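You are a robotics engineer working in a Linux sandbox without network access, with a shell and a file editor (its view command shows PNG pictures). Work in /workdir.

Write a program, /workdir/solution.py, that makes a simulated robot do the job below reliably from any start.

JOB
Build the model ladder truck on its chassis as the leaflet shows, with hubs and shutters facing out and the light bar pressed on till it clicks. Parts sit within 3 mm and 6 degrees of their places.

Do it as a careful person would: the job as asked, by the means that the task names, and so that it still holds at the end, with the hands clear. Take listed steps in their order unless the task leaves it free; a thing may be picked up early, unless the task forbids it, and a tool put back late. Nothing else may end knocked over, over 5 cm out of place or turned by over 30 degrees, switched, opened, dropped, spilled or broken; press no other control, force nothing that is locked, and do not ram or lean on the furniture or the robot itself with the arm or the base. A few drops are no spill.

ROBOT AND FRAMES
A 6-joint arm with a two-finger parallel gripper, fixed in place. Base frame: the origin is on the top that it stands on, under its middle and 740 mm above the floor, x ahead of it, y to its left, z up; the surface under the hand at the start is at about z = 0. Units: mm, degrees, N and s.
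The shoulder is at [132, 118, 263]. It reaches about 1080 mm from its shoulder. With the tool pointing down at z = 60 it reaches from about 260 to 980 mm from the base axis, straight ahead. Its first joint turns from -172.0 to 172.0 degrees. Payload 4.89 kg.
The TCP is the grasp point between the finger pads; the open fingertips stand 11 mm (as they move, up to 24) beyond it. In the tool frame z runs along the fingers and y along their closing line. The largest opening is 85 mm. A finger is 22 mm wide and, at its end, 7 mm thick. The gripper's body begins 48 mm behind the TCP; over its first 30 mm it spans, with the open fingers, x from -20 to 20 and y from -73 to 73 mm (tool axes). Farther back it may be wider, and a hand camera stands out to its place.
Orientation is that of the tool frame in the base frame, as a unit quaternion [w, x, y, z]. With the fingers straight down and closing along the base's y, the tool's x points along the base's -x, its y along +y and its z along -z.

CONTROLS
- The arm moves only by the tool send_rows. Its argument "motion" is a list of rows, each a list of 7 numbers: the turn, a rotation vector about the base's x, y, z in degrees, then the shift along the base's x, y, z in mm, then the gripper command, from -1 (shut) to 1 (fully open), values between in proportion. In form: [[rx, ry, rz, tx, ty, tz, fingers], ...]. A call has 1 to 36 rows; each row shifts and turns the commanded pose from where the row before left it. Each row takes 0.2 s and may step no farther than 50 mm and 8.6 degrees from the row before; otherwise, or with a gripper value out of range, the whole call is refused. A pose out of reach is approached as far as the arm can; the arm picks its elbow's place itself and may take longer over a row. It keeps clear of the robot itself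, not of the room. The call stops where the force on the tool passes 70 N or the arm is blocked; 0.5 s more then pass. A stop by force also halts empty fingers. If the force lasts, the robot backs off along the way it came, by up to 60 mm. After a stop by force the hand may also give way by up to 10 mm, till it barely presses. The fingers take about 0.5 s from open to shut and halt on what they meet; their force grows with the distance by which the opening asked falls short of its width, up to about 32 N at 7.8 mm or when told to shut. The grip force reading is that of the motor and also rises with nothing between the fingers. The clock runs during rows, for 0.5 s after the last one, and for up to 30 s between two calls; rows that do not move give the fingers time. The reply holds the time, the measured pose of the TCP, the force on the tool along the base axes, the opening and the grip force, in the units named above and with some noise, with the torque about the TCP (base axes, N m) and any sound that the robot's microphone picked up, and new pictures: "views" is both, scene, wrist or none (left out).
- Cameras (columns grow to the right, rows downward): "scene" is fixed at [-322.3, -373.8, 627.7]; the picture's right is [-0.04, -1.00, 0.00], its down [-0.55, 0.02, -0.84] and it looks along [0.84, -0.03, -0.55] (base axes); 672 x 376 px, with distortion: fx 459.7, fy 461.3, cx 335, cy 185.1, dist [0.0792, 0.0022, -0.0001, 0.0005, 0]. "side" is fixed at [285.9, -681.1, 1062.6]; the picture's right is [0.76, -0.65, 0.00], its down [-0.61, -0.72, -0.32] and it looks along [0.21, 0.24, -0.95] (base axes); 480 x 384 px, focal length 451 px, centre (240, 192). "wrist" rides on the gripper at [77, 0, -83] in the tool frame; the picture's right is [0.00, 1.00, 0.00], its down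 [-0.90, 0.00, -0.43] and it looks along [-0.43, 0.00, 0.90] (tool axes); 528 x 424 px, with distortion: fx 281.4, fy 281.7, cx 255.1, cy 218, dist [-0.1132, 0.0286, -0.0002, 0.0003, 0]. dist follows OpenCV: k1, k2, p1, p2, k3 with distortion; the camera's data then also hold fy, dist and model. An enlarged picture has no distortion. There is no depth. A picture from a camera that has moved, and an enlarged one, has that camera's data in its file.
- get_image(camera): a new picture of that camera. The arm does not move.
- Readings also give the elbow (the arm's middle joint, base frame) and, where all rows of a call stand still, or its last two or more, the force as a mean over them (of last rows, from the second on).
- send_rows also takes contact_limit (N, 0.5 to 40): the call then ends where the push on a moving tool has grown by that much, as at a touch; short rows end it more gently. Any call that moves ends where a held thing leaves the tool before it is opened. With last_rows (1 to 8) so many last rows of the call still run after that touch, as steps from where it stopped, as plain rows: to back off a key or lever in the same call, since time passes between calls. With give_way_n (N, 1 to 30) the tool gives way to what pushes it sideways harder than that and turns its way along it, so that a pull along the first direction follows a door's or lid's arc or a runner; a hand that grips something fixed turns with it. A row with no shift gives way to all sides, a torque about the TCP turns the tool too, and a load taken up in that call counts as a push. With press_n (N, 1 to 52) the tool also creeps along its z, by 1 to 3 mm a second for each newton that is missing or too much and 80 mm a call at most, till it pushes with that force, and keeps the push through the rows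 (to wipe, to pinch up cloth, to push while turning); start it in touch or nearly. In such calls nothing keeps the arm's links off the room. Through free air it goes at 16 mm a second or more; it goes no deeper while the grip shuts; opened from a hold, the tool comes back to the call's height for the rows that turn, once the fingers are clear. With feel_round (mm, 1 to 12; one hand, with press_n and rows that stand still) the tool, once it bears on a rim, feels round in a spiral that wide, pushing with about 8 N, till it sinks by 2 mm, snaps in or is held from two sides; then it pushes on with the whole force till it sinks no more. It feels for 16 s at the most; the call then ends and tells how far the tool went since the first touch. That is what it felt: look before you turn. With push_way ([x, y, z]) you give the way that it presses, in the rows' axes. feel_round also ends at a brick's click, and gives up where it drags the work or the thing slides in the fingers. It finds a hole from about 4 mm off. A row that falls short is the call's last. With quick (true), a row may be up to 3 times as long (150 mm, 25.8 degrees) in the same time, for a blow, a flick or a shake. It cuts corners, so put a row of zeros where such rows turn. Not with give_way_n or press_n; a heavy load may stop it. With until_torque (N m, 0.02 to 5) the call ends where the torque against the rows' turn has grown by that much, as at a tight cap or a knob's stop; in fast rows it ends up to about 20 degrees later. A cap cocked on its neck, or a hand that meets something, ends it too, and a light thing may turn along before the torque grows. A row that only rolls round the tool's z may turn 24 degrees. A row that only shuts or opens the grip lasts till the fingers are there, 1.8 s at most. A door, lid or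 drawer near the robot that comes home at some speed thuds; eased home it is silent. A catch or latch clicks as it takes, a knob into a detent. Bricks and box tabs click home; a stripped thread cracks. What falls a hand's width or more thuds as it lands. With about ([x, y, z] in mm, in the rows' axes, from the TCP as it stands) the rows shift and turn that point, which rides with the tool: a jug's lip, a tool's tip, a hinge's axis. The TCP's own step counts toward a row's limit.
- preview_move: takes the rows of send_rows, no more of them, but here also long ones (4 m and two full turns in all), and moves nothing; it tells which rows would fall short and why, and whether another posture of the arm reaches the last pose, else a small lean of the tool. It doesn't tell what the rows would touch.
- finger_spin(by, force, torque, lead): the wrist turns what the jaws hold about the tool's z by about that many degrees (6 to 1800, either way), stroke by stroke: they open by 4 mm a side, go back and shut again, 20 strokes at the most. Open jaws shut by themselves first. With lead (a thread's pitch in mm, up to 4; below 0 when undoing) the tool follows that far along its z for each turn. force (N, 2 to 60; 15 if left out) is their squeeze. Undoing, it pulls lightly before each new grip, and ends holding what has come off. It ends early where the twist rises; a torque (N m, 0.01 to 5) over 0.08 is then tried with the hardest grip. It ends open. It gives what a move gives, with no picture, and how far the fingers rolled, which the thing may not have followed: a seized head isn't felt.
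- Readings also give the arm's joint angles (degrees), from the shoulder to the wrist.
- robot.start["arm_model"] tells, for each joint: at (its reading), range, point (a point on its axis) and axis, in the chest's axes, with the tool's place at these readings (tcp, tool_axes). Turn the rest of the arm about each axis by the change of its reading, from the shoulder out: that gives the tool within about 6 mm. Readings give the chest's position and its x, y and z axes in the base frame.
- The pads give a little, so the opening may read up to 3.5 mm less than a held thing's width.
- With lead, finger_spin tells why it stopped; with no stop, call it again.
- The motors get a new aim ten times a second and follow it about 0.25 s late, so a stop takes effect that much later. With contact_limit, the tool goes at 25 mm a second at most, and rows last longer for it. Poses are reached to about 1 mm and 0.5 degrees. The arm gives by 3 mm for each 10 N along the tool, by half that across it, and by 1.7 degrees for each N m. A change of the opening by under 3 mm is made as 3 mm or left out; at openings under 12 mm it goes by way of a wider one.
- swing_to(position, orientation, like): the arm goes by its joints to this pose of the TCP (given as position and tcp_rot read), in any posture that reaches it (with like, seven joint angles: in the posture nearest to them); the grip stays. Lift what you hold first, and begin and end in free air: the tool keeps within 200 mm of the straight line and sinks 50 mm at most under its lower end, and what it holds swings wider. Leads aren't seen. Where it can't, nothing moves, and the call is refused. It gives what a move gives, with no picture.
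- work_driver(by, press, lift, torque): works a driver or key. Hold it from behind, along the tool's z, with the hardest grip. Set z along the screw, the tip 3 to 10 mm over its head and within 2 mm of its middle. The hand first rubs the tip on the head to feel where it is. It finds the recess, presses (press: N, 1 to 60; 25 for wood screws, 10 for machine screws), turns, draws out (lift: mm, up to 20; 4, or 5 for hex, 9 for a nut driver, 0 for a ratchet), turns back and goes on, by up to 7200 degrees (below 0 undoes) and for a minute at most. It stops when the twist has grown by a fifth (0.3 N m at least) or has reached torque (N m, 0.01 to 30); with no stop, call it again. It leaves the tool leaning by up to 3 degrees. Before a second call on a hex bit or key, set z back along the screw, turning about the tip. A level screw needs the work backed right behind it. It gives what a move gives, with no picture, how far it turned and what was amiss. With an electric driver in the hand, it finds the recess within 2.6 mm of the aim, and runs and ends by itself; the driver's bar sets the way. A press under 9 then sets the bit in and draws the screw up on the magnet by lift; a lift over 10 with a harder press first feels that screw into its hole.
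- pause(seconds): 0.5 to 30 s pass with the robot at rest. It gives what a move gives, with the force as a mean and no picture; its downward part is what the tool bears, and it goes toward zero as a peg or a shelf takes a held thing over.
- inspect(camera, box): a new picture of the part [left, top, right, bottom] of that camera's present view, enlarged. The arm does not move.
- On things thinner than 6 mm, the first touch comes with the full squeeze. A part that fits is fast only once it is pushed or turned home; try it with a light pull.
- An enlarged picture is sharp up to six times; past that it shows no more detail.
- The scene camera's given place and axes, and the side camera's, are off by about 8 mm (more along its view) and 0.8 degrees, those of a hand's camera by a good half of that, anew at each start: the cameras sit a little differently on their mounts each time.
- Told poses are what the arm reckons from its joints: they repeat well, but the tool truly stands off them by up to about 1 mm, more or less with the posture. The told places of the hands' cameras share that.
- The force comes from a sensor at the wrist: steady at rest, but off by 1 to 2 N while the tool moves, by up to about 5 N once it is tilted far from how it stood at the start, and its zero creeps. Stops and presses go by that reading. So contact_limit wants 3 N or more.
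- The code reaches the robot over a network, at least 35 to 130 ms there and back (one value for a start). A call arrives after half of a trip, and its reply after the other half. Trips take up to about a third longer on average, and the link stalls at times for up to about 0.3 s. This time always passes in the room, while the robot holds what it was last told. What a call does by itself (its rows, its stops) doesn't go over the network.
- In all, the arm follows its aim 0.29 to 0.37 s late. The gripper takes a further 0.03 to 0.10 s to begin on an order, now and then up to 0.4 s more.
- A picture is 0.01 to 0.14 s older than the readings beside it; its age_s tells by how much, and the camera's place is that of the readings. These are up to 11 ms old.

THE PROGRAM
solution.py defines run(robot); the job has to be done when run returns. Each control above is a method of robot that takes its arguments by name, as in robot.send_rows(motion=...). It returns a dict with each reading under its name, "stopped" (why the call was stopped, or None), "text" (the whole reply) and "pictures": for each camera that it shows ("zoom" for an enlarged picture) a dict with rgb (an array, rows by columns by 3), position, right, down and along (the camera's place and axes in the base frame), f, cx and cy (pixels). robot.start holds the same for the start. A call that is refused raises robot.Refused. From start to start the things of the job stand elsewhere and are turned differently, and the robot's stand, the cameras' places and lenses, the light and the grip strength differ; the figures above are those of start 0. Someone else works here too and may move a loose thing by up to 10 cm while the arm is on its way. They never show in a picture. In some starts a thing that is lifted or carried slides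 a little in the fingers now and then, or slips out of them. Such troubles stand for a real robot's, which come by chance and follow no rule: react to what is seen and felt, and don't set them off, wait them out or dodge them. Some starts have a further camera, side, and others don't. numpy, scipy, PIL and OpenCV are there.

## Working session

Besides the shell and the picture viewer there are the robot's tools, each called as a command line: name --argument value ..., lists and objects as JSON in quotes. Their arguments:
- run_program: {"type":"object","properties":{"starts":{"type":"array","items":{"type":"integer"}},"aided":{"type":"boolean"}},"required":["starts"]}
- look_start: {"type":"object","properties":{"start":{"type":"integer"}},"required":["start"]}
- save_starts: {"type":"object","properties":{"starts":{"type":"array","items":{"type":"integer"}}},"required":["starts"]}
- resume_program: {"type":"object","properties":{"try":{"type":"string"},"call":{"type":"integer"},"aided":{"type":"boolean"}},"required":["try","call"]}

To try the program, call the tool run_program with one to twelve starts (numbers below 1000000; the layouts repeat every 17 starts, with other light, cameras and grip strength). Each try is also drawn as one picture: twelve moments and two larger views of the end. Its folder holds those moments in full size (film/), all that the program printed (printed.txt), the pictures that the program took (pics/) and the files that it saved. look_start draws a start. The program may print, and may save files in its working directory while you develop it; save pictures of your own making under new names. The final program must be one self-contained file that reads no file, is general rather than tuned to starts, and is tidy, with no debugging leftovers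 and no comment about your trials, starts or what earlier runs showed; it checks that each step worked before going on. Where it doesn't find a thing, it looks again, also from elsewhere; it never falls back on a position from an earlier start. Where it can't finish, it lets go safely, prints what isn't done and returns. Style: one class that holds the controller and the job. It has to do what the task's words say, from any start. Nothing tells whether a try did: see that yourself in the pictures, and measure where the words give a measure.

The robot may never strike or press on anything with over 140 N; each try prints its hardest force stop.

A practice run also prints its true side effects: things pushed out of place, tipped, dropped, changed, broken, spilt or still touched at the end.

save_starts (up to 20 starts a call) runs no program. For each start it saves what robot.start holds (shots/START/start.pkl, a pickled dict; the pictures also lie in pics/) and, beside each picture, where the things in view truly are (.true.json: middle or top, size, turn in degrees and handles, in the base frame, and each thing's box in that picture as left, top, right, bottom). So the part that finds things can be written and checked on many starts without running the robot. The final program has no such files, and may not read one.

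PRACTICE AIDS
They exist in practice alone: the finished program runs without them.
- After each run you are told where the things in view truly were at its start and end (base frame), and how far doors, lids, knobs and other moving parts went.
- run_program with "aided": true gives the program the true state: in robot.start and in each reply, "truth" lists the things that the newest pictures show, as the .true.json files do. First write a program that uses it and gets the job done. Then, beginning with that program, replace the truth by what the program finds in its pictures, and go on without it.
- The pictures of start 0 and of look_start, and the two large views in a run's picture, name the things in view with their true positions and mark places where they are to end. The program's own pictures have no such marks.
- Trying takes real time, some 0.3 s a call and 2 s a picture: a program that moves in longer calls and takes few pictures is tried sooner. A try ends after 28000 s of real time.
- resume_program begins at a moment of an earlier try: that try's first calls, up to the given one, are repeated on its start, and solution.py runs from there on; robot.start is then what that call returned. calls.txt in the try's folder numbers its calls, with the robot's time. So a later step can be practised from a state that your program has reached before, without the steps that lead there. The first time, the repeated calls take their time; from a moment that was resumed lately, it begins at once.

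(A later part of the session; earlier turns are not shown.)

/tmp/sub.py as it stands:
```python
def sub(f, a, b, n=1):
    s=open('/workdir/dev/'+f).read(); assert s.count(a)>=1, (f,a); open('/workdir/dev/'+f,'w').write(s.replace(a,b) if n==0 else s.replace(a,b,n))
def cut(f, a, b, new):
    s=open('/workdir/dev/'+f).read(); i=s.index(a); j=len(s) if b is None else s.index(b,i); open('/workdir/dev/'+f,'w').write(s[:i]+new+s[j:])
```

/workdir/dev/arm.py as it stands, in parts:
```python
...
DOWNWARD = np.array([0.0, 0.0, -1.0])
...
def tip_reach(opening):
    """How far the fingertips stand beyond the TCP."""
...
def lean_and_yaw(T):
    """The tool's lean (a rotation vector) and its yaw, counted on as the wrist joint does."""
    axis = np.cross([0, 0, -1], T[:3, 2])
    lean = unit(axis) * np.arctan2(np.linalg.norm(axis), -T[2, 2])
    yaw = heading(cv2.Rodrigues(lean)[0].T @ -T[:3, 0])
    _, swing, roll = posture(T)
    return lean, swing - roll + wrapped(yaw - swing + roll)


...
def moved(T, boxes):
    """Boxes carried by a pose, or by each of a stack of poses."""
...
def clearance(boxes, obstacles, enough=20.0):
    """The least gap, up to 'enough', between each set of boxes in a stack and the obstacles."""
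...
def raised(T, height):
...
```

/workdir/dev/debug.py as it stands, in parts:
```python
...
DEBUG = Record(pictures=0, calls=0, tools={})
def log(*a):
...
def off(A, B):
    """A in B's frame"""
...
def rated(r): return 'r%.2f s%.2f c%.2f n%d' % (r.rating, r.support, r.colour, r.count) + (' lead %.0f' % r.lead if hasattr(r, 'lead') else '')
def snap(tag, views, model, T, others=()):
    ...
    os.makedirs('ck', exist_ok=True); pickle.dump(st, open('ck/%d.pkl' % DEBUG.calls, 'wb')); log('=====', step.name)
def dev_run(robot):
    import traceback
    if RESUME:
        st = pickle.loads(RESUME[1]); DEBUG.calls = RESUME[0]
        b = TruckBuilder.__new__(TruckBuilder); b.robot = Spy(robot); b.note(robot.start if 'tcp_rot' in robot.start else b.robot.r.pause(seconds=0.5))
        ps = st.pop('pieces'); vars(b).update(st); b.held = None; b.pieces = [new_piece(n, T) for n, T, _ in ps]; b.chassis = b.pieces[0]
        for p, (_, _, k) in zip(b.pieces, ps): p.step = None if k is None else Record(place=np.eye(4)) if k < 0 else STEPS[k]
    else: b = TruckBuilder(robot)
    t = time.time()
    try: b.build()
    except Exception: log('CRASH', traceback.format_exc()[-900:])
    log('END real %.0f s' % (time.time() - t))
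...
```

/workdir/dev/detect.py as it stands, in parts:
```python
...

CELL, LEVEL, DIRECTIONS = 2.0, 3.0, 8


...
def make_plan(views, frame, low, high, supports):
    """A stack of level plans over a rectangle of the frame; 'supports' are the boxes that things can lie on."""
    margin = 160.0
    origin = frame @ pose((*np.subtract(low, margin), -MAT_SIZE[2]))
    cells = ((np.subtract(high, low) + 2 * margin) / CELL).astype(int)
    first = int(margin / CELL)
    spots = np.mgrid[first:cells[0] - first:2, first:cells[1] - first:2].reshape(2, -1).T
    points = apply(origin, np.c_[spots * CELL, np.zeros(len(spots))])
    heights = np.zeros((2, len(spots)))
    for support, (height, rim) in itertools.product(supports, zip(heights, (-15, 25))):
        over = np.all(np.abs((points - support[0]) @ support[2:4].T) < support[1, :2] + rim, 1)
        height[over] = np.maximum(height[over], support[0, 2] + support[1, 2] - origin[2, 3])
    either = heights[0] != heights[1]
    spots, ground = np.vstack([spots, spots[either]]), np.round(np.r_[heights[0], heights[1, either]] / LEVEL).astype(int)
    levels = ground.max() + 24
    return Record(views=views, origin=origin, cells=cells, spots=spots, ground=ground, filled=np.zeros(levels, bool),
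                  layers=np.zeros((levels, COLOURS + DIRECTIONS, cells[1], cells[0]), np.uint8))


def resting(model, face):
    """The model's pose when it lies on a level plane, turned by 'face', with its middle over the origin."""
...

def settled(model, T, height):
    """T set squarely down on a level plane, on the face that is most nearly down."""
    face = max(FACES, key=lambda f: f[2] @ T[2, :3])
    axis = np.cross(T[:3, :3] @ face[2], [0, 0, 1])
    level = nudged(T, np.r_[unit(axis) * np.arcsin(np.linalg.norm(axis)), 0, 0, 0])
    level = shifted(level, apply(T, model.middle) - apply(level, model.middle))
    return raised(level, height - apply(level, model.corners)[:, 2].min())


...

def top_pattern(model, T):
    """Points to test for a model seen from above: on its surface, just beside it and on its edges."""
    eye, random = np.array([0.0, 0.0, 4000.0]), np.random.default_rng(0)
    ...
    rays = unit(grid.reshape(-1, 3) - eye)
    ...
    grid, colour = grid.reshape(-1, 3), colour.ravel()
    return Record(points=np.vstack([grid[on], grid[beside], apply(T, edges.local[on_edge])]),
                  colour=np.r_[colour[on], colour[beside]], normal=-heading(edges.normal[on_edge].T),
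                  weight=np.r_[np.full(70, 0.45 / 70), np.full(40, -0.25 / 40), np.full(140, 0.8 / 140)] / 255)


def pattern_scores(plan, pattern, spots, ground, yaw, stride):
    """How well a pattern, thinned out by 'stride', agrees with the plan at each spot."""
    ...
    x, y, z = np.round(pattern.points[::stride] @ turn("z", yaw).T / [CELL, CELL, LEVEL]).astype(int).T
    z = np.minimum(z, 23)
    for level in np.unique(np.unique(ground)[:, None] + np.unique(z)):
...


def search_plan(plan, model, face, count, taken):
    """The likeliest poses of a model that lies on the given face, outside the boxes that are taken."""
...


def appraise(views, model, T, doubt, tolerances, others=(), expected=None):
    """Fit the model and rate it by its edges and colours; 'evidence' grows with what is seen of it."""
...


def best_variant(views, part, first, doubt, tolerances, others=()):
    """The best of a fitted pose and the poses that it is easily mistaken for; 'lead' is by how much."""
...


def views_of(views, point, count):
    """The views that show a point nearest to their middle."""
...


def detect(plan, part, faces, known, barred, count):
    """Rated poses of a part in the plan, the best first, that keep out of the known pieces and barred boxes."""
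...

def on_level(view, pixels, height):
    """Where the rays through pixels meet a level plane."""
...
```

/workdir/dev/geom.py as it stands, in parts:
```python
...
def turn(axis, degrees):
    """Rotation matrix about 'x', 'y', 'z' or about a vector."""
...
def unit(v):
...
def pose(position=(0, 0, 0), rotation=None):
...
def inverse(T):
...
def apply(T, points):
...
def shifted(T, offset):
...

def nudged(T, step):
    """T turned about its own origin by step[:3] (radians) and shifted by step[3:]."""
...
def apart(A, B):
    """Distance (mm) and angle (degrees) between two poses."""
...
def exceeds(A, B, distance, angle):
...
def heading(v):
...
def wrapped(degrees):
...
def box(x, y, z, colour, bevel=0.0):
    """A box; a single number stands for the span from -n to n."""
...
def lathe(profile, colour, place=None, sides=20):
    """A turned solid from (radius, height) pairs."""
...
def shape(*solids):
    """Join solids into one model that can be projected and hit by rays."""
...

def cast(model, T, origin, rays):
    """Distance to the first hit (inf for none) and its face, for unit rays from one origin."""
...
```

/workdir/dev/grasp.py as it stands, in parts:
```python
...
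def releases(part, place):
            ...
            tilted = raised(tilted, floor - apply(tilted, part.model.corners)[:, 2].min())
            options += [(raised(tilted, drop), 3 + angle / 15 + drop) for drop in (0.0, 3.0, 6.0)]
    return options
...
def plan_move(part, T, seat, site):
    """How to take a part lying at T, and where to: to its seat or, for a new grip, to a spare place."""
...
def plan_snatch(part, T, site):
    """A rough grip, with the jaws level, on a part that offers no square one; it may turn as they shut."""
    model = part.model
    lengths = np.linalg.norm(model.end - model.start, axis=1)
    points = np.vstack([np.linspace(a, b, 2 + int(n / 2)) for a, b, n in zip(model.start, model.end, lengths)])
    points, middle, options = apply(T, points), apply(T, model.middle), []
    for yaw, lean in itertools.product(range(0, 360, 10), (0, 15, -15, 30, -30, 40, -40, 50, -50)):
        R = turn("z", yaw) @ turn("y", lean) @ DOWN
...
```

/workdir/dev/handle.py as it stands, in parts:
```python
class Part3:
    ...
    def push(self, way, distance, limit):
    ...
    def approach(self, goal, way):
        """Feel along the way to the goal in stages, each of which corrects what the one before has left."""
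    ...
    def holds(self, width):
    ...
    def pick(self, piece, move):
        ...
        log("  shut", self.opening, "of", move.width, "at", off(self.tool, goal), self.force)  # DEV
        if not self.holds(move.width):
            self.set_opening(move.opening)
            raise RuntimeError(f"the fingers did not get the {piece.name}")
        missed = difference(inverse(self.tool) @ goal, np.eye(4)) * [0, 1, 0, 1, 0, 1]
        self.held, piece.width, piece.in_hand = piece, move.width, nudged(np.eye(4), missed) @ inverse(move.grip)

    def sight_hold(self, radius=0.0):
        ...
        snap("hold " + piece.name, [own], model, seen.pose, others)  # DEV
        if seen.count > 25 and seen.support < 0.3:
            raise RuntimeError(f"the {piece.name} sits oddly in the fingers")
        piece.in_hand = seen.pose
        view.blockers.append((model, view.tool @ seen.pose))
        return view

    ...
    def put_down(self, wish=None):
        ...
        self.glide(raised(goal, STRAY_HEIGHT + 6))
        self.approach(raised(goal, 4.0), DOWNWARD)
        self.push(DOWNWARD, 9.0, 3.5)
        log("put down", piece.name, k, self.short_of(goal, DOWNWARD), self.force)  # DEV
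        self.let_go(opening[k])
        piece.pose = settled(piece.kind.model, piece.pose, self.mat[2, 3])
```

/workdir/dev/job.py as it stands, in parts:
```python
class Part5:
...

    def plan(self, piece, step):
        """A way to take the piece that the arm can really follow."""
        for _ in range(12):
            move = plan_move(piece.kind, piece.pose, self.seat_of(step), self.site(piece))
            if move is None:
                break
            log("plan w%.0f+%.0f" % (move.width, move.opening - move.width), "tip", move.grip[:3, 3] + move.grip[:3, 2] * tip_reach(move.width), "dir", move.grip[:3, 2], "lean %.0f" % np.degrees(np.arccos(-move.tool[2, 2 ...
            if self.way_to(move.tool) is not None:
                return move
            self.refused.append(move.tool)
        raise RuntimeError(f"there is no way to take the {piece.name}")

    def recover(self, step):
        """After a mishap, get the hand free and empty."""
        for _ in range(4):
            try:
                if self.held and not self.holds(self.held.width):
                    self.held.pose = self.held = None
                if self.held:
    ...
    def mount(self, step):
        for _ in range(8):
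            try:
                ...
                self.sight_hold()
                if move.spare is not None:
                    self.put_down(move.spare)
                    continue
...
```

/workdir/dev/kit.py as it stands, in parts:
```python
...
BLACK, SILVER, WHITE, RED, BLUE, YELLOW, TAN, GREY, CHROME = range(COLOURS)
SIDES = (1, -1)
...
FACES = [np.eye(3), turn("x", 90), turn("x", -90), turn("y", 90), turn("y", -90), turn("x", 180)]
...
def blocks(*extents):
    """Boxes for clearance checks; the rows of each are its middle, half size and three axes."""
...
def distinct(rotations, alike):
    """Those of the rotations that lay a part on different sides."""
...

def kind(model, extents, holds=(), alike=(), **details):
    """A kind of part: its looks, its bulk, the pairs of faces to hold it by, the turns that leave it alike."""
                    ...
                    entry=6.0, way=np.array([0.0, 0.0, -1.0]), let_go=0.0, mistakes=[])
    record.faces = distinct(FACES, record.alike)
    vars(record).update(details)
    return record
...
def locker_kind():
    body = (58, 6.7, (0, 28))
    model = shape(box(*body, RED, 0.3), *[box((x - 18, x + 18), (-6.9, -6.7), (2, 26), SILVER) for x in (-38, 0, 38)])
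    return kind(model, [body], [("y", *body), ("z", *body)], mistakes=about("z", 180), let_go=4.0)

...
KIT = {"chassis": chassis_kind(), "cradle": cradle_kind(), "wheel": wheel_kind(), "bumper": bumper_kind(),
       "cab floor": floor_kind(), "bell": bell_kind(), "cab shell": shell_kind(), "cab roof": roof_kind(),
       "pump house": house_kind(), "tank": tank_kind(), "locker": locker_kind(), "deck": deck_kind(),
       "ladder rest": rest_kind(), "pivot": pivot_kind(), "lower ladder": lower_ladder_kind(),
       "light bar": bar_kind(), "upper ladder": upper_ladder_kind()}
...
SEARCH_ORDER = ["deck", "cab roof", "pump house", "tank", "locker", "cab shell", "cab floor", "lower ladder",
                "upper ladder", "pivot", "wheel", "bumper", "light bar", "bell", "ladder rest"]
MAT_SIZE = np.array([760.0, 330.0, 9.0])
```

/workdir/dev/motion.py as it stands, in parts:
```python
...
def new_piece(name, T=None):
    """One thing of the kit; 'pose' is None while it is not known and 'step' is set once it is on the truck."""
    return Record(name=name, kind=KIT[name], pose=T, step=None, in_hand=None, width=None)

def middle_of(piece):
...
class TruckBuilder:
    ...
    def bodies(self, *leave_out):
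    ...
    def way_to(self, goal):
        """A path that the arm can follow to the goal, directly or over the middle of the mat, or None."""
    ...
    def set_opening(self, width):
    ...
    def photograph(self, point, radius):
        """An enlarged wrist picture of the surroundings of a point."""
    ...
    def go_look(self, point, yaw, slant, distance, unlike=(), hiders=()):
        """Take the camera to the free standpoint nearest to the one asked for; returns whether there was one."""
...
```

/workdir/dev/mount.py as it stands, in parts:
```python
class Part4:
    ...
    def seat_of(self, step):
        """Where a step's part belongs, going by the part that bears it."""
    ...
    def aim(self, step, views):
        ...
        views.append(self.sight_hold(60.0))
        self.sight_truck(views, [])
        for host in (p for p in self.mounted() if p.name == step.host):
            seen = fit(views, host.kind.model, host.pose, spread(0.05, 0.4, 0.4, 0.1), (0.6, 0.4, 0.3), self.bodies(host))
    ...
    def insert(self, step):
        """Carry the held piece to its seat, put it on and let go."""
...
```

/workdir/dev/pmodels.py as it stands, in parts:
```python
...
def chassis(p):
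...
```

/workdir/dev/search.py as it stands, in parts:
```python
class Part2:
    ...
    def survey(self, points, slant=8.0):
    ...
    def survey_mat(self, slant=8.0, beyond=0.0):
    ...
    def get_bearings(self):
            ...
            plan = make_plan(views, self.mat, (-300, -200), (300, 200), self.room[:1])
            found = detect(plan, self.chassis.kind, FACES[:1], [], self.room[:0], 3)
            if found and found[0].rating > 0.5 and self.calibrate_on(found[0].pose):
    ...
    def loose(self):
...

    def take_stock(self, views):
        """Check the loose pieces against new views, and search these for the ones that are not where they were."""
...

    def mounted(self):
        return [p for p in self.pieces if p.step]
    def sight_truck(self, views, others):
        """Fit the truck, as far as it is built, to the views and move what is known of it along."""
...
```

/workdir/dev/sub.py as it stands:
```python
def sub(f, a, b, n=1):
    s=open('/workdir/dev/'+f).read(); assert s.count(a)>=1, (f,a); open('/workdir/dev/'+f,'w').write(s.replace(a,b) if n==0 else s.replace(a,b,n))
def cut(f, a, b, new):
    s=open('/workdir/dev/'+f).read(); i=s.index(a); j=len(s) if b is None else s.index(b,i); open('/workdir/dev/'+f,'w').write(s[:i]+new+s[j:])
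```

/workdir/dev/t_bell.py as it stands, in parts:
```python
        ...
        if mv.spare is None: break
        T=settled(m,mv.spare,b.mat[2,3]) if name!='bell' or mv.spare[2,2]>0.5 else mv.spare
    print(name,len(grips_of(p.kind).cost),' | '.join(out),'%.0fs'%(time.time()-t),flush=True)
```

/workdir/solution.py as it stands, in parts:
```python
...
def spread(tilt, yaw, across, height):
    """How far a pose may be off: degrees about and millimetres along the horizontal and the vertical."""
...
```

```bash
cd /workdir; python - <<'EOF'
import sys; sys.path.insert(0,'/workdir/dev')
from sub import *
sub('grasp.py','''            options += [(raised(tilted, drop), 3 + angle / 15 + drop) for drop in (0.0, 3.0, 6.0)]''',
'''            fall = apply(tilted, part.model.middle)[2] - middle[2]
            options += [(raised(tilted, drop), 3 + angle / 20 + fall / 3 + drop) for drop in (0.0, 3.0, 6.0)]''')
cut('detect.py','def settled(','def top_pattern','''def settled(part, T, height):
    """T as the part comes to rest on a level plane, rolling downhill from how it stands."""
    spokes, up = part.model.middle - part.model.corners, T[2, :3]
    steps = 0.03 * np.vstack([np.zeros(3), directions(300)])
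    for _ in range(80):
        options = unit(up + steps)
        up = options[(spokes @ options.T).max(0).argmin()]
    face = max(FACES, key=lambda f: f[2] @ up)[2]
    level = nudged(T, np.r_[turn_between(T[:3, :3] @ (face if face @ up > 0.995 else up), -DOWNWARD), 0, 0, 0])
    level = shifted(level, apply(T, part.model.middle) - apply(level, part.model.middle))
    return raised(level, height - apply(level, part.model.corners)[:, 2].min())


def laid_flat(part, T, height):
    """T set squarely down on the level plane that it nearly lies on, or None."""
    level = settled(part, T, height)
    rise = apply(T, part.model.middle)[2] - apply(level, part.model.middle)[2]
    squarely = np.abs(level[2, :3]).max() > 0.9999
    return level if squarely and abs(rise) < 1.5 and apart(T, level)[1] < 70 / part.model.radius + 1 else None


''')
sub('geom.py','''def nudged(T, step):''','''def turn_between(a, b):
    """The shortest rotation vector that takes one unit vector to another."""
    axis = np.cross(a, b)
    return unit(axis) * np.arctan2(np.linalg.norm(axis), a @ b)


def directions(count):
    """Unit vectors spread evenly over the sphere."""
    z, angle = 1 - (2 * np.arange(count) + 1) / count, np.arange(count) * np.pi * (3 - 5 ** 0.5)
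    return np.c_[np.sqrt(1 - z * z) * np.cos(angle), np.sqrt(1 - z * z) * np.sin(angle), z]


def nudged(T, step):''')
sub('arm.py','''    axis = np.cross([0, 0, -1], T[:3, 2])
    lean = unit(axis) * np.arctan2(np.linalg.norm(axis), -T[2, 2])
''','''    lean = turn_between(DOWNWARD, T[:3, 2])
''')
sub('geom.py','''def cast(model''','''def wireframe(model, spacing=2.0):
    """Points along all the edges of a model."""
    counts = 2 + (np.linalg.norm(model.end - model.start, axis=1) / spacing).astype(int)
    return np.vstack([np.linspace(a, b, n) for a, b, n in zip(model.start, model.end, counts)])


def cast(model''')
sub('grasp.py','''    model = part.model
    lengths = np.linalg.norm(model.end - model.start, axis=1)
    points = np.vstack([np.linspace(a, b, 2 + int(n / 2)) for a, b, n in zip(model.start, model.end, lengths)])
    points, middle, options = apply(T, points), apply(T, model.middle), []
''','''    points, middle, options = apply(T, wireframe(part.model)), apply(T, part.model.middle), []
''')
sub('kit.py','''    record.faces = distinct(FACES, record.alike)
''','''    record.faces, record.tumbles = distinct(FACES, record.alike), tumbles(record.bulk)
''')
sub('kit.py','''def kind(model''','''def tumbles(bulk):
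    """The quarter and half turns that leave the outline of a part's largest block much the same."""
    middle, half = bulk[np.prod(bulk[:, 1], axis=1).argmax(), :2]
    rotations = [turn("z", yaw) @ face for face in FACES for yaw in (0, 90, 180, 270)][1:]
    return [pose(middle - R @ middle, R) for R in rotations if np.abs(np.abs(R) @ half - half).max() < 2.6]


def kind(model''')
sub('kit.py','''    model = shape(box(*body, RED, 0.3), *[box((x - 18, x + 18), (-6.9, -6.7), (2, 26), SILVER) for x in (-38, 0, 38)])
''','''    model = shape(box(*body, RED, 0.3), *[box((x - 18, x + 18), (-6.9, -6.7), (2, 26), SILVER) for x in (-38, 0, 38)],
                  *[lathe([(2.9, -0.02), (2.9, 0)], BLACK, pose((47 * k, 0, 0)), 12) for k in SIDES])
''')
# ---- search among other things
sub('detect.py','    levels = ground.max() + 24\n','    levels = GROUND_LEVELS + PART_LEVELS\n')
sub('detect.py','CELL, LEVEL, DIRECTIONS = 2.0, 3.0, 8','CELL, LEVEL, DIRECTIONS = 2.0, 3.0, 8\nGROUND_LEVELS, PART_LEVELS = 44, 30')
sub('detect.py','z = np.minimum(z, 23)','z = np.minimum(z, PART_LEVELS - 1)')
sub('detect.py','''    return Record(points=np.vstack([grid[on], grid[beside], apply(T, edges.local[on_edge])]),
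''','''    wire = apply(T, wireframe(model))
    wire = wire[np.argsort(wire[:, 2])]
    under = wire[np.unique(np.round(wire[:, :2] / max(4.0, model.radius / 7)), axis=0, return_index=True)[1]]
    return Record(pose=T, under=under, points=np.vstack([grid[on], grid[beside], apply(T, edges.local[on_edge])]),
''')
cut('detect.py','def search_plan(','def appraise(','''def yaw_step(model):
    return np.clip(np.degrees(5.0 / model.radius), 3.0, 10.0)


def refined(plan, pattern, spot, ground, yaws):
    """The best score of a pattern close to a spot, and its pose there."""
    spots = spot + np.mgrid[-3:4, -3:4].reshape(2, -1).T
    scores = np.array([pattern_scores(plan, pattern, spots, np.full(len(spots), ground), yaw, 1) for yaw in yaws])
    i, j = np.unravel_index(scores.argmax(), scores.shape)
    return scores[i, j], plan.origin @ pose((*spots[j] * CELL, ground * LEVEL), turn("z", yaws[i])) @ pattern.pose


def search_upright(plan, part, known, count):
    """The likeliest poses of a part that stands upright, outside the known pieces."""
    model = part.model
    pattern, step = top_pattern(model, resting(model, np.eye(3))), yaw_step(model)
    yaws = np.arange(0, 360, step)
    coarse = np.array([pattern_scores(plan, pattern, plan.spots, plan.ground, yaw, 2) for yaw in yaws])
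    best, found, kept = coarse.max(0), [], []
    middles = apply(plan.origin, np.c_[plan.spots * CELL, plan.ground * LEVEL + apply(pattern.pose, model.middle)[2]])
    for block in (b for p in known for b in moved(p.pose, p.kind.bulk)):
        best[np.all(np.abs((middles - block[0]) @ block[2:].T) < block[1] + 4, 1)] = -1
    for _ in range(8 * count):
        k = best.argmax()
        best[(np.abs(plan.spots - plan.spots[k]).max(1) <= 3) & (plan.ground == plan.ground[k])] = -1
        turns = yaws[coarse[:, k].argmax()] + np.add.outer(np.arange(4) * 90, np.arange(-3, 4) * step / 3).ravel()
        found.append(refined(plan, pattern, plan.spots[k], plan.ground[k], turns))
    for _, place in sorted(found, key=lambda entry: -entry[0]):
        if all(np.linalg.norm(apply(place, model.middle) - apply(other, model.middle)) > 8 for other in kept):
            kept.append(place)
    return kept[:count]


def relief_of(plan, known):
    """The height of the mat and the known pieces over the plan's cells: as it is, and with its rims worn off."""
    solids = [apply(inverse(plan.origin) @ p.pose, s.corners) for p in known for s in p.kind.model.solids]
    solids.append(apply(inverse(plan.origin) @ plan.frame, box(*MAT_SIZE[:2] / 2, (-MAT_SIZE[2], 0), 0).corners))
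    relief = np.zeros(plan.cells[::-1], np.float32)
    for corners in sorted(solids, key=lambda c: c[:, 2].max()):
        outline = cv2.convexHull(np.round(corners[:, :2] / CELL).astype(np.int32))
        cv2.fillConvexPoly(relief, outline, float(corners[:, 2].max()))
    return relief, cv2.erode(relief, np.ones((5, 5)))


def fallen_scores(plan, pattern, spots, reliefs, step):
    """For each spot, the best score of a pattern that is lowered on to the reliefs, with its ground and yaw."""
    best = np.full((3, len(spots)), -1.0)
    for yaw, relief in itertools.product(np.arange(0, 360, step), reliefs):
        x, y, _ = np.round(pattern.under @ turn("z", yaw).T / CELL).astype(int).T
        heights = relief.ravel().take((spots @ [1, plan.cells[0]])[:, None] + y * plan.cells[0] + x, mode="clip")
        ground = np.round((heights - pattern.under[:, 2]).max(1) / LEVEL).astype(int).clip(0, GROUND_LEVELS - 1)
        score = pattern_scores(plan, pattern, spots, ground, yaw, 2)
        best = np.where(score > best[0], [score, ground, np.full(len(spots), yaw)], best)
    return best


def search_fallen(plan, part, known, count):
    """The likeliest poses of a part that may lie any way up, on or against the known pieces."""
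    model, step, reliefs = part.model, yaw_step(part.model), relief_of(plan, known)
    slanted = [cv2.Rodrigues(turn_between(up, -DOWNWARD))[0] for up in directions(170)]
    faces = [R for R in distinct([*part.faces, *slanted], part.alike) if np.ptp(model.corners @ R[2]) < 125]
    patterns = [top_pattern(model, resting(model, R)) for R in faces]
    spots = np.unique(plan.spots, axis=0)
    promise = np.max([fallen_scores(plan, p, spots, reliefs[1:], 1.5 * step)[0] for p in patterns[:len(part.faces)]], 0)
    promise_map = np.zeros(plan.cells, np.float32)
    promise_map[tuple(spots.T)] = promise
    spots = spots[np.argsort(-cv2.dilate(promise_map, np.ones((5, 5)))[tuple(spots.T)] - 0.3 * promise)[:350]]
    found, kept = [], []
    for rank, pattern in enumerate(patterns):
        score, ground, yaw = fallen_scores(plan, pattern, spots, reliefs, step)
        for _ in range(3):
            k = score.argmax()
            value, place = refined(plan, pattern, spots[k], int(ground[k]), yaw[k] + np.arange(-2, 3) * step / 2.5)
            found.append((value + 0.05 * (rank < len(part.faces)), place))
            score[np.abs(spots - spots[k]).max(1) < 8] = -1
    for _, place in sorted(found, key=lambda entry: -entry[0]):
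        middle = apply(place, model.middle)
        if sum(np.linalg.norm(middle - apply(other, model.middle)) < 15 for other in kept) < count / 3:
            kept.append(place)
    return kept[:count]


''')
sub('detect.py','return Record(views=views, origin=origin,','return Record(views=views, frame=frame, origin=origin,')
cut('detect.py','def best_variant(','def views_of','''def best_variant(views, model, variants, first, doubt, tolerances, others=()):
    """The best of a fitted pose and the poses that it is easily mistaken for; 'lead' is by how much."""
    results = [first] + [appraise(views, model, first.pose @ T, doubt, tolerances, others) for T in variants]
    best = max(results, key=lambda r: r.evidence)
    best.rivals = [r for r in results if exceeds(r.pose, best.pose, 4, 20)]
    best.lead = best.evidence - max((r.evidence for r in best.rivals), default=-np.inf)
    return best


''')
cut('detect.py','def detect(','def on_level','''def detect(plan, part, known, barred, fallen):
    """Rated poses of a part in the plan, the best first, that keep out of the known pieces and barred boxes."""
    taken = np.concatenate([barred, *[moved(p.pose, p.kind.bulk) for p in known if not fallen or p.name != "cab shell"]])
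    others, results = [(p.kind.model, p.pose) for p in known], []
    doubt, tolerances = (spread(12, 10, 5, 6), (4, 2.5, 1.5, 1.0, 0.8)) if fallen else (spread(4, 4, 4, 3), (2.5, 1.5, 0.8))
    for T in search_fallen(plan, part, known, 45) if fallen else search_upright(plan, part, known, 5):
        views = views_of(plan.views, apply(T, part.model.middle), 5 if fallen else 4)
        result = appraise(views, part.model, T, doubt, tolerances, others)
        if result.support > 0.5 and not fallen:
            result = best_variant(views, part.model, part.mistakes, result, doubt, tolerances, others)
        if clearance(moved(result.pose, part.bulk), taken) > (-5 if fallen else -3):
            results.append(result)
    kept = []
    for result in sorted(results, key=lambda r: -r.rating):
        if all(alike_apart(part, result.pose, other.pose, 5, 20) for other in kept):
            kept.append(result)
    return kept


''')
sub('detect.py','''def appraise(''','''def alike_apart(part, A, B, distance, angle):
    """Whether two poses of a part differ, in whichever of its alike turns."""
    middle = pose(part.model.middle)
    return all(exceeds(A @ middle, B @ T @ middle, distance, angle) for T in part.alike)


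def appraise(''')
sub('detect.py','''def best_variant(views, model, variants, first''','''def best_variant(views, part, variants, first''')
sub('detect.py','appraise(views, model, first.pose @ T, doubt, tolerances, others) for T in variants]','appraise(views, part.model, first.pose @ T, doubt, tolerances, others) for T in variants]')
sub('detect.py','''    best.rivals = [r for r in results if exceeds(r.pose, best.pose, 4, 20)]
    best.lead = best.evidence - max((r.evidence for r in best.rivals), default=-np.inf)
''','''    rivals = [r.evidence for r in results if alike_apart(part, r.pose, best.pose, 4, 20)]
    best.lead = best.evidence - max(rivals, default=-np.inf)
''')
sub('detect.py','best_variant(views, part.model, part.mistakes,','best_variant(views, part, part.mistakes,')
sub('search.py','detect(plan, self.chassis.kind, FACES[:1], [], self.room[:0], 3)','detect(plan, self.chassis.kind, [], self.room[:0], False)')
cut('search.py','    def take_stock(','    def mounted(','''    def take_stock(self, views, low=(-480, -260), high=(480, 280)):
        """Check the loose pieces against new views, and search these for the ones that are not where they were."""
        for piece in self.loose():
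            near = [] if piece.pose is None else views_of(views, middle_of(piece), 4)
            if near:
                seen = appraise(near, piece.kind.model, piece.pose, spread(1, 2, 1.5, 1), (1.5, 0.8), self.bodies(piece))
                if seen.count > 60 and seen.rating < 0.4:
                    log("gone:", piece.name, rated(seen))  # DEV
                    self.lose(piece)
        missing = sorted((p for p in self.loose() if p.pose is None), key=lambda p: SEARCH_ORDER.index(p.name))
        if not missing:
            return
        supports = np.concatenate([self.room[:1], moved(self.chassis.pose, self.chassis.kind.bulk[:1])])
        plan = make_plan(views, self.mat, low, high, supports)
        dump("stock", self, views, low, high)  # DEV
        leaflet = moved(self.mat, blocks((215, (200, 400), (-20, 100))))
        for fallen, least in ((False, 0.56), (True, 0.35)):
            for piece in (p for p in missing if p.pose is None and (fallen or not p.fallen)):
                cradled = not fallen and piece.name == "wheel"
                known = [p for p in self.known() if p.name != "cradle" or not cradled]
                found = detect(plan, KIT["cradled wheel"] if cradled else piece.kind, known, leaflet, fallen)
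                log("search", piece.name, fallen, np.array([r.rating for r in found[:4]]), *[np.r_[apply(inverse(self.mat), r.pose[:3, 3]), r.pose[2, :3]] for r in found[:1]]) if fallen or self.calls > 100 else 0  # DEV
                piece.guesses = [r.pose for r in found[:4] if r.rating > least - 0.06 * cradled]
                if piece.guesses:
                    piece.pose, piece.fallen = piece.guesses.pop(0), fallen
                    if cradled:
                        self.pieces.append(new_piece("cradle", piece.pose))

    def lose(self, piece):
        """Note that a piece is no longer where it was."""
        if piece is self.held:
            piece.last_seen, piece.fallen, self.held = self.tool[:3, 3] + 20 * self.tool[:3, 2], True, None
        elif piece.pose is not None:
            piece.last_seen = middle_of(piece)
        piece.pose = None

    def examine(self, piece):
        """Measure a loose piece in close views from several sides; returns whether it is there."""
        part, others, views = piece.kind, self.bodies(piece), []
        point = middle_of(piece)
        across = heading(piece.pose[:3, 1 if abs(piece.pose[2, 1]) < 0.7 else 2])
        across += 180 * (abs(wrapped(across - heading(-self.tool[:3, 0]))) > 90)
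        doubt, tolerances = spread(10 if piece.fallen else 4, 5, 4, 3), (3, 2, 1.2, 0.8, 0.5, 0.35)
        variants, seen = part.mistakes + part.tumbles * piece.fallen, None
        for yaw, slant in ((25, 12), (-30, 48), (150, 48), (70, 48)):
            if self.go_look(point, across + yaw, slant, max(185.0, 2.6 * part.model.radius), views, others):
                views.append(self.photograph(point, part.model.radius + 18))
            if len(views) > 1 + piece.fallen:
                seen = appraise(views, part.model, piece.pose, doubt, tolerances, others)
                seen = best_variant(views, part, variants, seen, spread(2, 3, 2, 2), tolerances[1:], others)
                log("examine", piece.name, rated(seen), off(seen.pose, piece.pose))  # DEV
                if seen.lead > 40 or seen.rating < 0.25:
                    break
        if seen is None:
            return False
        level = laid_flat(part, seen.pose, self.mat[2, 3])
        if level is not None:
            seen = appraise(views, part.model, level, spread(0.1, 2, 2, 0.4), tolerances[-3:], others)
        snap("examine " + piece.name, views, part.model, seen.pose, others)  # DEV
        if seen.rating < (0.5 if piece.fallen else 0.42):
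            return False
        piece.pose = seen.pose
        return True

    def search_near(self, point):
        x, y, _ = apply(inverse(self.mat), point)
        spots = [(x + 70 * i, y + 70 * j * (-1) ** i, 15) for i in (-1, 0, 1) for j in (-1, 0, 1)]
        self.take_stock(self.survey(apply(self.mat, spots)), (x - 140, y - 140), (x + 140, y + 140))

    def locate(self, piece):
        """Measure a loose piece, searching for it, ever more widely, if it is not where it was."""
        for search in (None, "near", (8.0, 0.0), (22.0, 70.0)):
            if search == "near" and piece.last_seen is not None:
                self.search_near(piece.last_seen)
            elif isinstance(search, tuple):
                self.take_stock(self.survey_mat(*search))
            if piece.pose is not None:
                first = piece.pose
                for piece.pose in [first] + piece.guesses:
                    if self.examine(piece):
                        piece.guesses = []
                        return
                piece.pose, piece.guesses = first, []
                self.lose(piece)
        raise RuntimeError(f"the {piece.name} is not to be found")

''')
sub('search.py','if fallen or self.calls > 100 else 0','if fallen or DEBUG.calls > 100 else 0')
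sub('motion.py','return Record(name=name, kind=KIT[name], pose=T, step=None, in_hand=None, width=None)','return Record(name=name, kind=KIT[name], pose=T, step=None, in_hand=None, width=None, sure=True,\n                  fallen=False, last_seen=None, guesses=[])')
sub('job.py','self.held.pose = self.held = None','self.lose(self.held)')
sub('handle.py','piece.pose = settled(piece.kind.model, piece.pose,','piece.pose = settled(piece.kind, piece.pose,')
sub('handle.py','''        if not self.holds(move.width):
            self.set_opening(move.opening)
            raise RuntimeError(f"the fingers did not get the {piece.name}")
''','''        if not (self.holds(move.width) if move.square else self.opening > 5):
            self.set_opening(move.opening)
            raise RuntimeError(f"the fingers did not get the {piece.name}")
''')
sub('handle.py','''        self.held, piece.width, piece.in_hand = piece, move.width, nudged(np.eye(4), missed) @ inverse(move.grip)
''','''        self.held, piece.in_hand = piece, nudged(np.eye(4), missed) @ inverse(move.grip)
        piece.width, piece.fallen = (move.width, piece.fallen) if move.square else (self.opening, True)
''')
sub('handle.py','''        if seen.count > 25 and seen.support < 0.3:
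            raise RuntimeError(f"the {piece.name} sits oddly in the fingers")
        piece.in_hand = seen.pose
        view.blockers.append((model, view.tool @ seen.pose))
''','''        piece.sure = seen.count < 25 or seen.support > 0.35
        if piece.sure:
            piece.in_hand = seen.pose
        view.blockers.append((model, view.tool @ piece.in_hand))
''')
sub('mount.py','''        self.sight_truck(views, [])
''','''        if not self.held.sure:
            raise RuntimeError(f"the {step.name} sits oddly in the fingers")
        self.sight_truck(views, [])
''')
sub('handle.py','''        self.approach(raised(goal, 4.0), DOWNWARD)
        self.push(DOWNWARD, 9.0, 3.5)
''','''        self.approach(raised(goal, 10.0), DOWNWARD)
        self.push(DOWNWARD, 24.0, 3.5)
''')
cut('job.py','    def plan(','    def recover(','''    def plan(self, piece, step):
        """A way to take the piece that the arm can really follow: squarely if it can be, else roughly."""
        for _ in range(12):
            site = self.site(piece)
            move = step and plan_move(piece.kind, piece.pose, self.seat_of(step), site)
            move = move or plan_snatch(piece.kind, piece.pose, site)
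            if move is None:
                break
            log("plan w%.0f+%.0f" % (move.width, move.opening - move.width), "tip", move.grip[:3, 3] + move.grip[:3, 2] * tip_reach(move.width), "dir", move.grip[:3, 2], "lean %.0f" % np.degrees(np.arccos(-move.tool[2, 2].clip(-1, 1))), "cost", move.cost, "" if move.spare is None else move.spare[2, :4], "" if move.square else "SNATCH")  # DEV
            if self.way_to(move.tool) is not None:
                return move
            self.refused.append(move.tool)
        raise RuntimeError(f"there is no way to take the {piece.name}")

''')
sub('job.py','if move.spare is not None:\n','if move.spare is not None or not move.square:\n')
sub('job.py','for _ in range(8):','for _ in range(10):')
sub('debug.py','def dev_run(','''def dump(tag, b, views, *more):
    if DEBUG.calls < 100: return
    vs = [Record(rgb=v.rgb, f=v.f, centre=v.centre, size=v.size, camera=v.camera, told=v.told, blockers=v.blockers) for v in views]
    pickle.dump(dict(views=vs, mat=b.mat, room=b.room, more=more, pieces=[(p.name, p.pose, bool(p.step), p.fallen) for p in b.pieces]), open('%s_%d.pkl' % (tag, DEBUG.calls), 'wb'))
def dev_run(''')
sub('t_bell.py',"T=settled(m,mv.spare,b.mat[2,3]) if name!='bell' or mv.spare[2,2]>0.5 else mv.spare","T=settled(p.kind,mv.spare,b.mat[2,3])")
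EOF
python dev/build.py; python dev/t_bell.py | cut -c1-150 | sed -n '1p;9,10p;13,14p'; python -c "
from solution import *
print({k:(len(v.tumbles),len(v.faces)) for k,v in KIT.items()})"; CK=019:441 python dev/build.py
```

```text
bell 2070 w11 l5 c36 ->[ 1.   0.  -0.2] | w17 l25 c28 ->[-0.5  0.   0.9] | w11 l0 c6 6s
lower ladder 11202 w9 l0 c17 ->[-0.   0.9  0.5] | w27 l0 c1 1s
locker 12006 w28 l40 c25 ->[-1.  0.  0.] | w13 l50 c10 8s
tank 12396 w28 l40 c23 ->[-1.  0.  0.] | w30 l50 c10 7s
pivot 7070 w42 l30 c28 ->[-0.   0.9 -0.4] | w24 l48 c11 5s
{'chassis': (3, 6), 'cradle': (3, 4), 'wheel': (7, 3), 'bumper': (3, 6), 'cab floor': (3, 6), 'bell': (23, 3), 'cab shell': (7, 6), 'cab roof': (7, 6), 'pump house': (7, 4), 'tank': (7, 4), 'locker': (3, 6), 'deck': (3, 6), 'ladder rest': (3, 4), 'pivot': (7, 4), 'lower ladder': (3, 6), 'light bar': (7, 4), 'upper ladder': (3, 4), 'cradled wheel': (7, 6)}
```

resume_program --try "019_start0" --call 441 --aided true

```text
start 0: the program ran to its end; ended at 2727 s after 1628 calls; force stops 0; side effects: none; picture: runs/020_start0/film.png
truly, at the start (base frame, mm): model truck chassis middle [590.0, -358.0, 34.0], turned -45.0 degrees; model wheel middle [450.0, -364.0, 23.0], turned -45.0 degrees; model wheel middle [494.0, -408.0, 23.0], turned -45.0 degrees; model wheel middle [538.0, -452.0, 23.0], turned -45.0 degrees; model wheel middle [582.0, -496.0, 23.0], turned -45.0 degrees; silver bumper middle [367.0, -85.0, 18.0], turned -142.0 degrees; cab floor middle [467.0, -180.0, 24.0], turned 180.0 degrees; red cab shell middle [385.0, -260.0, 28.0], turned -62.0 degrees; white cab roof middle [227.0, -309.0, 18.0], turned -110.0 degrees; silver pump house middle [195.0, -228.0, 30.0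], turned 103.0 degrees; blue water tank middle [791.0, -503.0, 26.0], turned -45.0 degrees; red side locker middle [750.0, -544.0, 23.0], turned -45.0 degrees; red side locker middle [668.0, -575.0, 23.0], turned 62.0 degrees; silver top deck middle [714.0, -715.0, 17.0], turned 100.0 degrees; yellow ladder pivot middle [533.0, -604.0, 24.0], turned -31.0 degrees; black ladder rest middle [337.0, -106.0, 22.0], turned 40.0 degrees
truly, at the end (base frame, mm): model truck chassis middle [590.0, -358.0, 34.0], turned -45.0 degrees; model wheel middle [522.0, -324.0, 37.0], turned -45.0 degrees; model wheel middle [556.0, -290.0, 37.0], turned 135.0 degrees; model wheel middle [644.0, -378.0, 37.0], turned 135.0 degrees; model wheel middle [610.0, -412.0, 37.0], turned 135.0 degrees; silver bumper middle [511.0, -279.0, 48.0], turned -45.0 degrees; cab floor middle [540.0, -307.0, 68.0], turned -46.0 degrees; red cab shell middle [540.0, -307.0, 75.0], turned -46.0 degrees; white cab roof middle [539.0, -307.0, 99.0], turned -46.0 degrees; silver pump house middle [573.0, -341.0, 74.0], turned 135.0 degrees; blue water tank middle [627.0, -395.0, 70.0], turned -45.0 degrees; red side locker middle [611.0, -411.0, 67.0], turned -45.0 degrees; red side locker middle [643.0, -379.0, 67.0], turned 135.0 degrees; silver top deck middle [627.0, -396.0, 89.0], turned -45.0 degrees; yellow ladder pivot middle [650.0, -418.0, 105.0], turned -45.0 degrees; black ladder rest middle [573.0, -341.0, 102.0], turned 135.0 degrees
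At the bell: the arm stopped 7 mm short: stopped in row 18: the held thing left the tool; the commanded pose is now the measured one.
At the cab roof: the cab roof does not go on.
At the locker: the hand met something 17 mm before its goal.
At the locker: the hand met something 16 mm before its goal.
At the deck: the arm stopped 245 mm short: stopped in row 5: the held thing left the tool; the commanded pose is now the measured one.
At the light bar: the light bar does not go on.
At the light bar: the light bar does not go on.
At the light bar: the light bar does not go on.
At the light bar: the light bar does not go on.
At the light bar: the light bar does not go on.
At the light bar: the light bar does not go on.
At the light bar: the light bar does not go on.
At the light bar: the light bar does not go on.
At the light bar: the light bar does not go on.
At the light bar: the light bar does not go on.
```

```bash
cd /workdir
grep -E "=====|TROUBLE|plan|search|check|put down|CRASH|END|>>" runs/020*/log.txt | cut -c1-135 | head -72
```

```text
441 ===== bell
449 plan w11+14 tip [0.  0.  8.2] dir [ 0.  0. -1.] lean 0 cost 6.15  
462 TROUBLE the arm stopped 7 mm short: stopped in row 18: the held thing left the tool; the commanded pose is now the measured one
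490 search bell True [0.7] [-65.74  33.32  11.63  -0.07  -0.04   1.  ]
499 plan w11+14 tip [0.  0.  8.2] dir [ 0.  0. -1.] lean 1 cost 6.27  
528 check bell r0.75 s0.76 c0.99 n174 [-0.07 -0.11 -0.17  0.    0.27 -0.01]
528 ===== cab shell
534 plan w58+14 tip [ 0.  0. 13.] dir [ 0.  0. -1.] lean 0 cost 0.9  
563 check cab shell r0.79 s0.82 c0.96 n1481 [0.35 0.07 0.19 0.26 0.19 0.13]
563 ===== cab roof
573 plan w60+14 tip [ 0.  -0.   7.2] dir [-0. -0. -1.] lean 0 cost 2.54  
647 TROUBLE the cab roof does not go on
657 put down cab roof 0 0.26 [0.5 0.6 0.7]
671 plan w58+14 tip [0.  0.  7.2] dir [ 0.  0. -1.] lean 0 cost 2.54  
700 check cab roof r0.66 s0.70 c0.95 n395 [ 0.38  0.2   1.02  1.82 -0.93 -0.08]
700 ===== pump house
709 plan w58+14 tip [-0.85  0.   13.15] dir [-0.17 -0.   -0.98] lean 10 cost 1.79  
738 check pump house r0.71 s0.83 c0.86 n367 [-0.14  0.11 -0.29  0.24 -0.14  0.23]
738 ===== tank
744 plan w30+14 tip [0. 0. 8.] dir [ 0.  0. -1.] lean 0 cost 0.79  
773 check tank r0.81 s0.82 c0.99 n350 [ 0.2  -0.03  0.12  0.77 -0.21 -0.07]
773 ===== locker
779 plan w13+14 tip [0. 0. 3.] dir [ 0.  0. -1.] lean 0 cost 8.58 [0.   0.   1.   9.23] 
799 put down locker 0 -0.07 [0.5 0.9 0.3]
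807 plan w13+14 tip [-0.   0.  24.5] dir [ 0.  0. -1.] lean 0 cost 4.46  
836 check locker r0.67 s0.75 c0.89 n494 [ 0.31  0.31  0.11  0.5   0.19 -0.04]
836 ===== locker
842 plan w13+14 tip [-0.   0.  24.5] dir [ 0.  0. -1.] lean 0 cost 4.46  
858 TROUBLE the hand met something 17 mm before its goal
868 put down locker 0 0.94 [0.  1.  0.1]
876 plan w13+14 tip [-0.   0.  24.5] dir [ 0.  0. -1.] lean 0 cost 4.46  
892 TROUBLE the hand met something 16 mm before its goal
902 put down locker 0 0.58 [-1.1  0.1  1.8]
910 plan w13+14 tip [-0.   0.  24.5] dir [ 0.  0. -1.] lean 0 cost 4.46  
939 check locker r0.66 s0.77 c0.86 n505 [-0.49  0.32 -0.01  1.52  0.01 -0.01]
939 ===== deck
948 plan w58+14 tip [13.24  0.    4.7 ] dir [-0.17 -0.   -0.98] lean 10 cost 3.86  
961 TROUBLE the arm stopped 245 mm short: stopped in row 5: the held thing left the tool; the commanded pose is now the measured one
989 search deck True [0.8  0.79 0.79 0.72] [311.41 -66.95  -0.19   0.     0.01   1.  ]
1001 plan w58+14 tip [-3.    0.    4.74] dir [-0.17 -0.   -0.98] lean 10 cost 2.82  
1029 check deck r0.62 s0.80 c0.77 n374 [ 0.16  0.25 -0.18  0.2  -0.09  0.32]
1029 ===== ladder rest
1037 plan w36+14 tip [0.98 0.   7.93] dir [ 0.17  0.   -0.98] lean 10 cost 1.77  
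1066 check ladder rest r0.76 s0.78 c0.97 n220 [-0.29 -0.04 -0.15  0.17 -0.33 -0.26]
1066 ===== pivot
1072 plan w36+14 tip [ 0.   0.  10.2] dir [ 0.  0. -1.] lean 0 cost 0.91  
1101 check pivot r0.76 s0.77 c0.99 n507 [ 0.64 -0.17  0.22  0.05 -0.14 -0.11]
1101 ===== lower ladder
1114 plan w27+14 tip [0.   0.   1.28] dir [ 0.  0. -1.] lean 0 cost 1.25  
1143 check lower ladder r0.65 s0.76 c0.85 n1021 [ 0.45 -0.23  0.6   0.21 -0.04  0.09]
1143 ===== light bar
1149 plan w48+14 tip [0. 0. 5.] dir [ 0.  0. -1.] lean 0 cost 2.39  
1223 TROUBLE the light bar does not go on
1233 put down light bar 0 0.56 [-0.7 -0.1  0.6]
1241 plan w48+14 tip [0. 0. 5.] dir [ 0.  0. -1.] lean 0 cost 1.94  
1315 TROUBLE the light bar does not go on
1325 put down light bar 0 0.23 [ 0.2 -0.7  0.5]
1333 plan w48+14 tip [0. 0. 5.] dir [ 0.  0. -1.] lean 0 cost 1.94  
1408 TROUBLE the light bar does not go on
1418 put down light bar 0 -0.11 [-0.4 -0.1  0.1]
1426 plan w48+14 tip [0. 0. 5.] dir [ 0.  0. -1.] lean 0 cost 1.94  
1502 TROUBLE the light bar does not go on
1512 put down light bar 0 0.21 [0.2 0.2 0.7]
1520 plan w48+14 tip [0. 0. 5.] dir [ 0.  0. -1.] lean 0 cost 1.94  
1595 TROUBLE the light bar does not go on
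1605 put down light bar 0 0.14 [-0.1  1.1  0.4]
1613 plan w48+14 tip [0. 0. 5.] dir [ 0.  0. -1.] lean 0 cost 1.94  
1687 TROUBLE the light bar does not go on
1697 put down light bar 0 0.09 [-0.7  0.9  0.6]
1705 plan w48+14 tip [0. 0. 5.] dir [ 0.  0. -1.] lean 0 cost 1.94  
1783 TROUBLE the light bar does not go on
1793 put down light bar 0 -0.09 [0.1 0.6 0.2]
```

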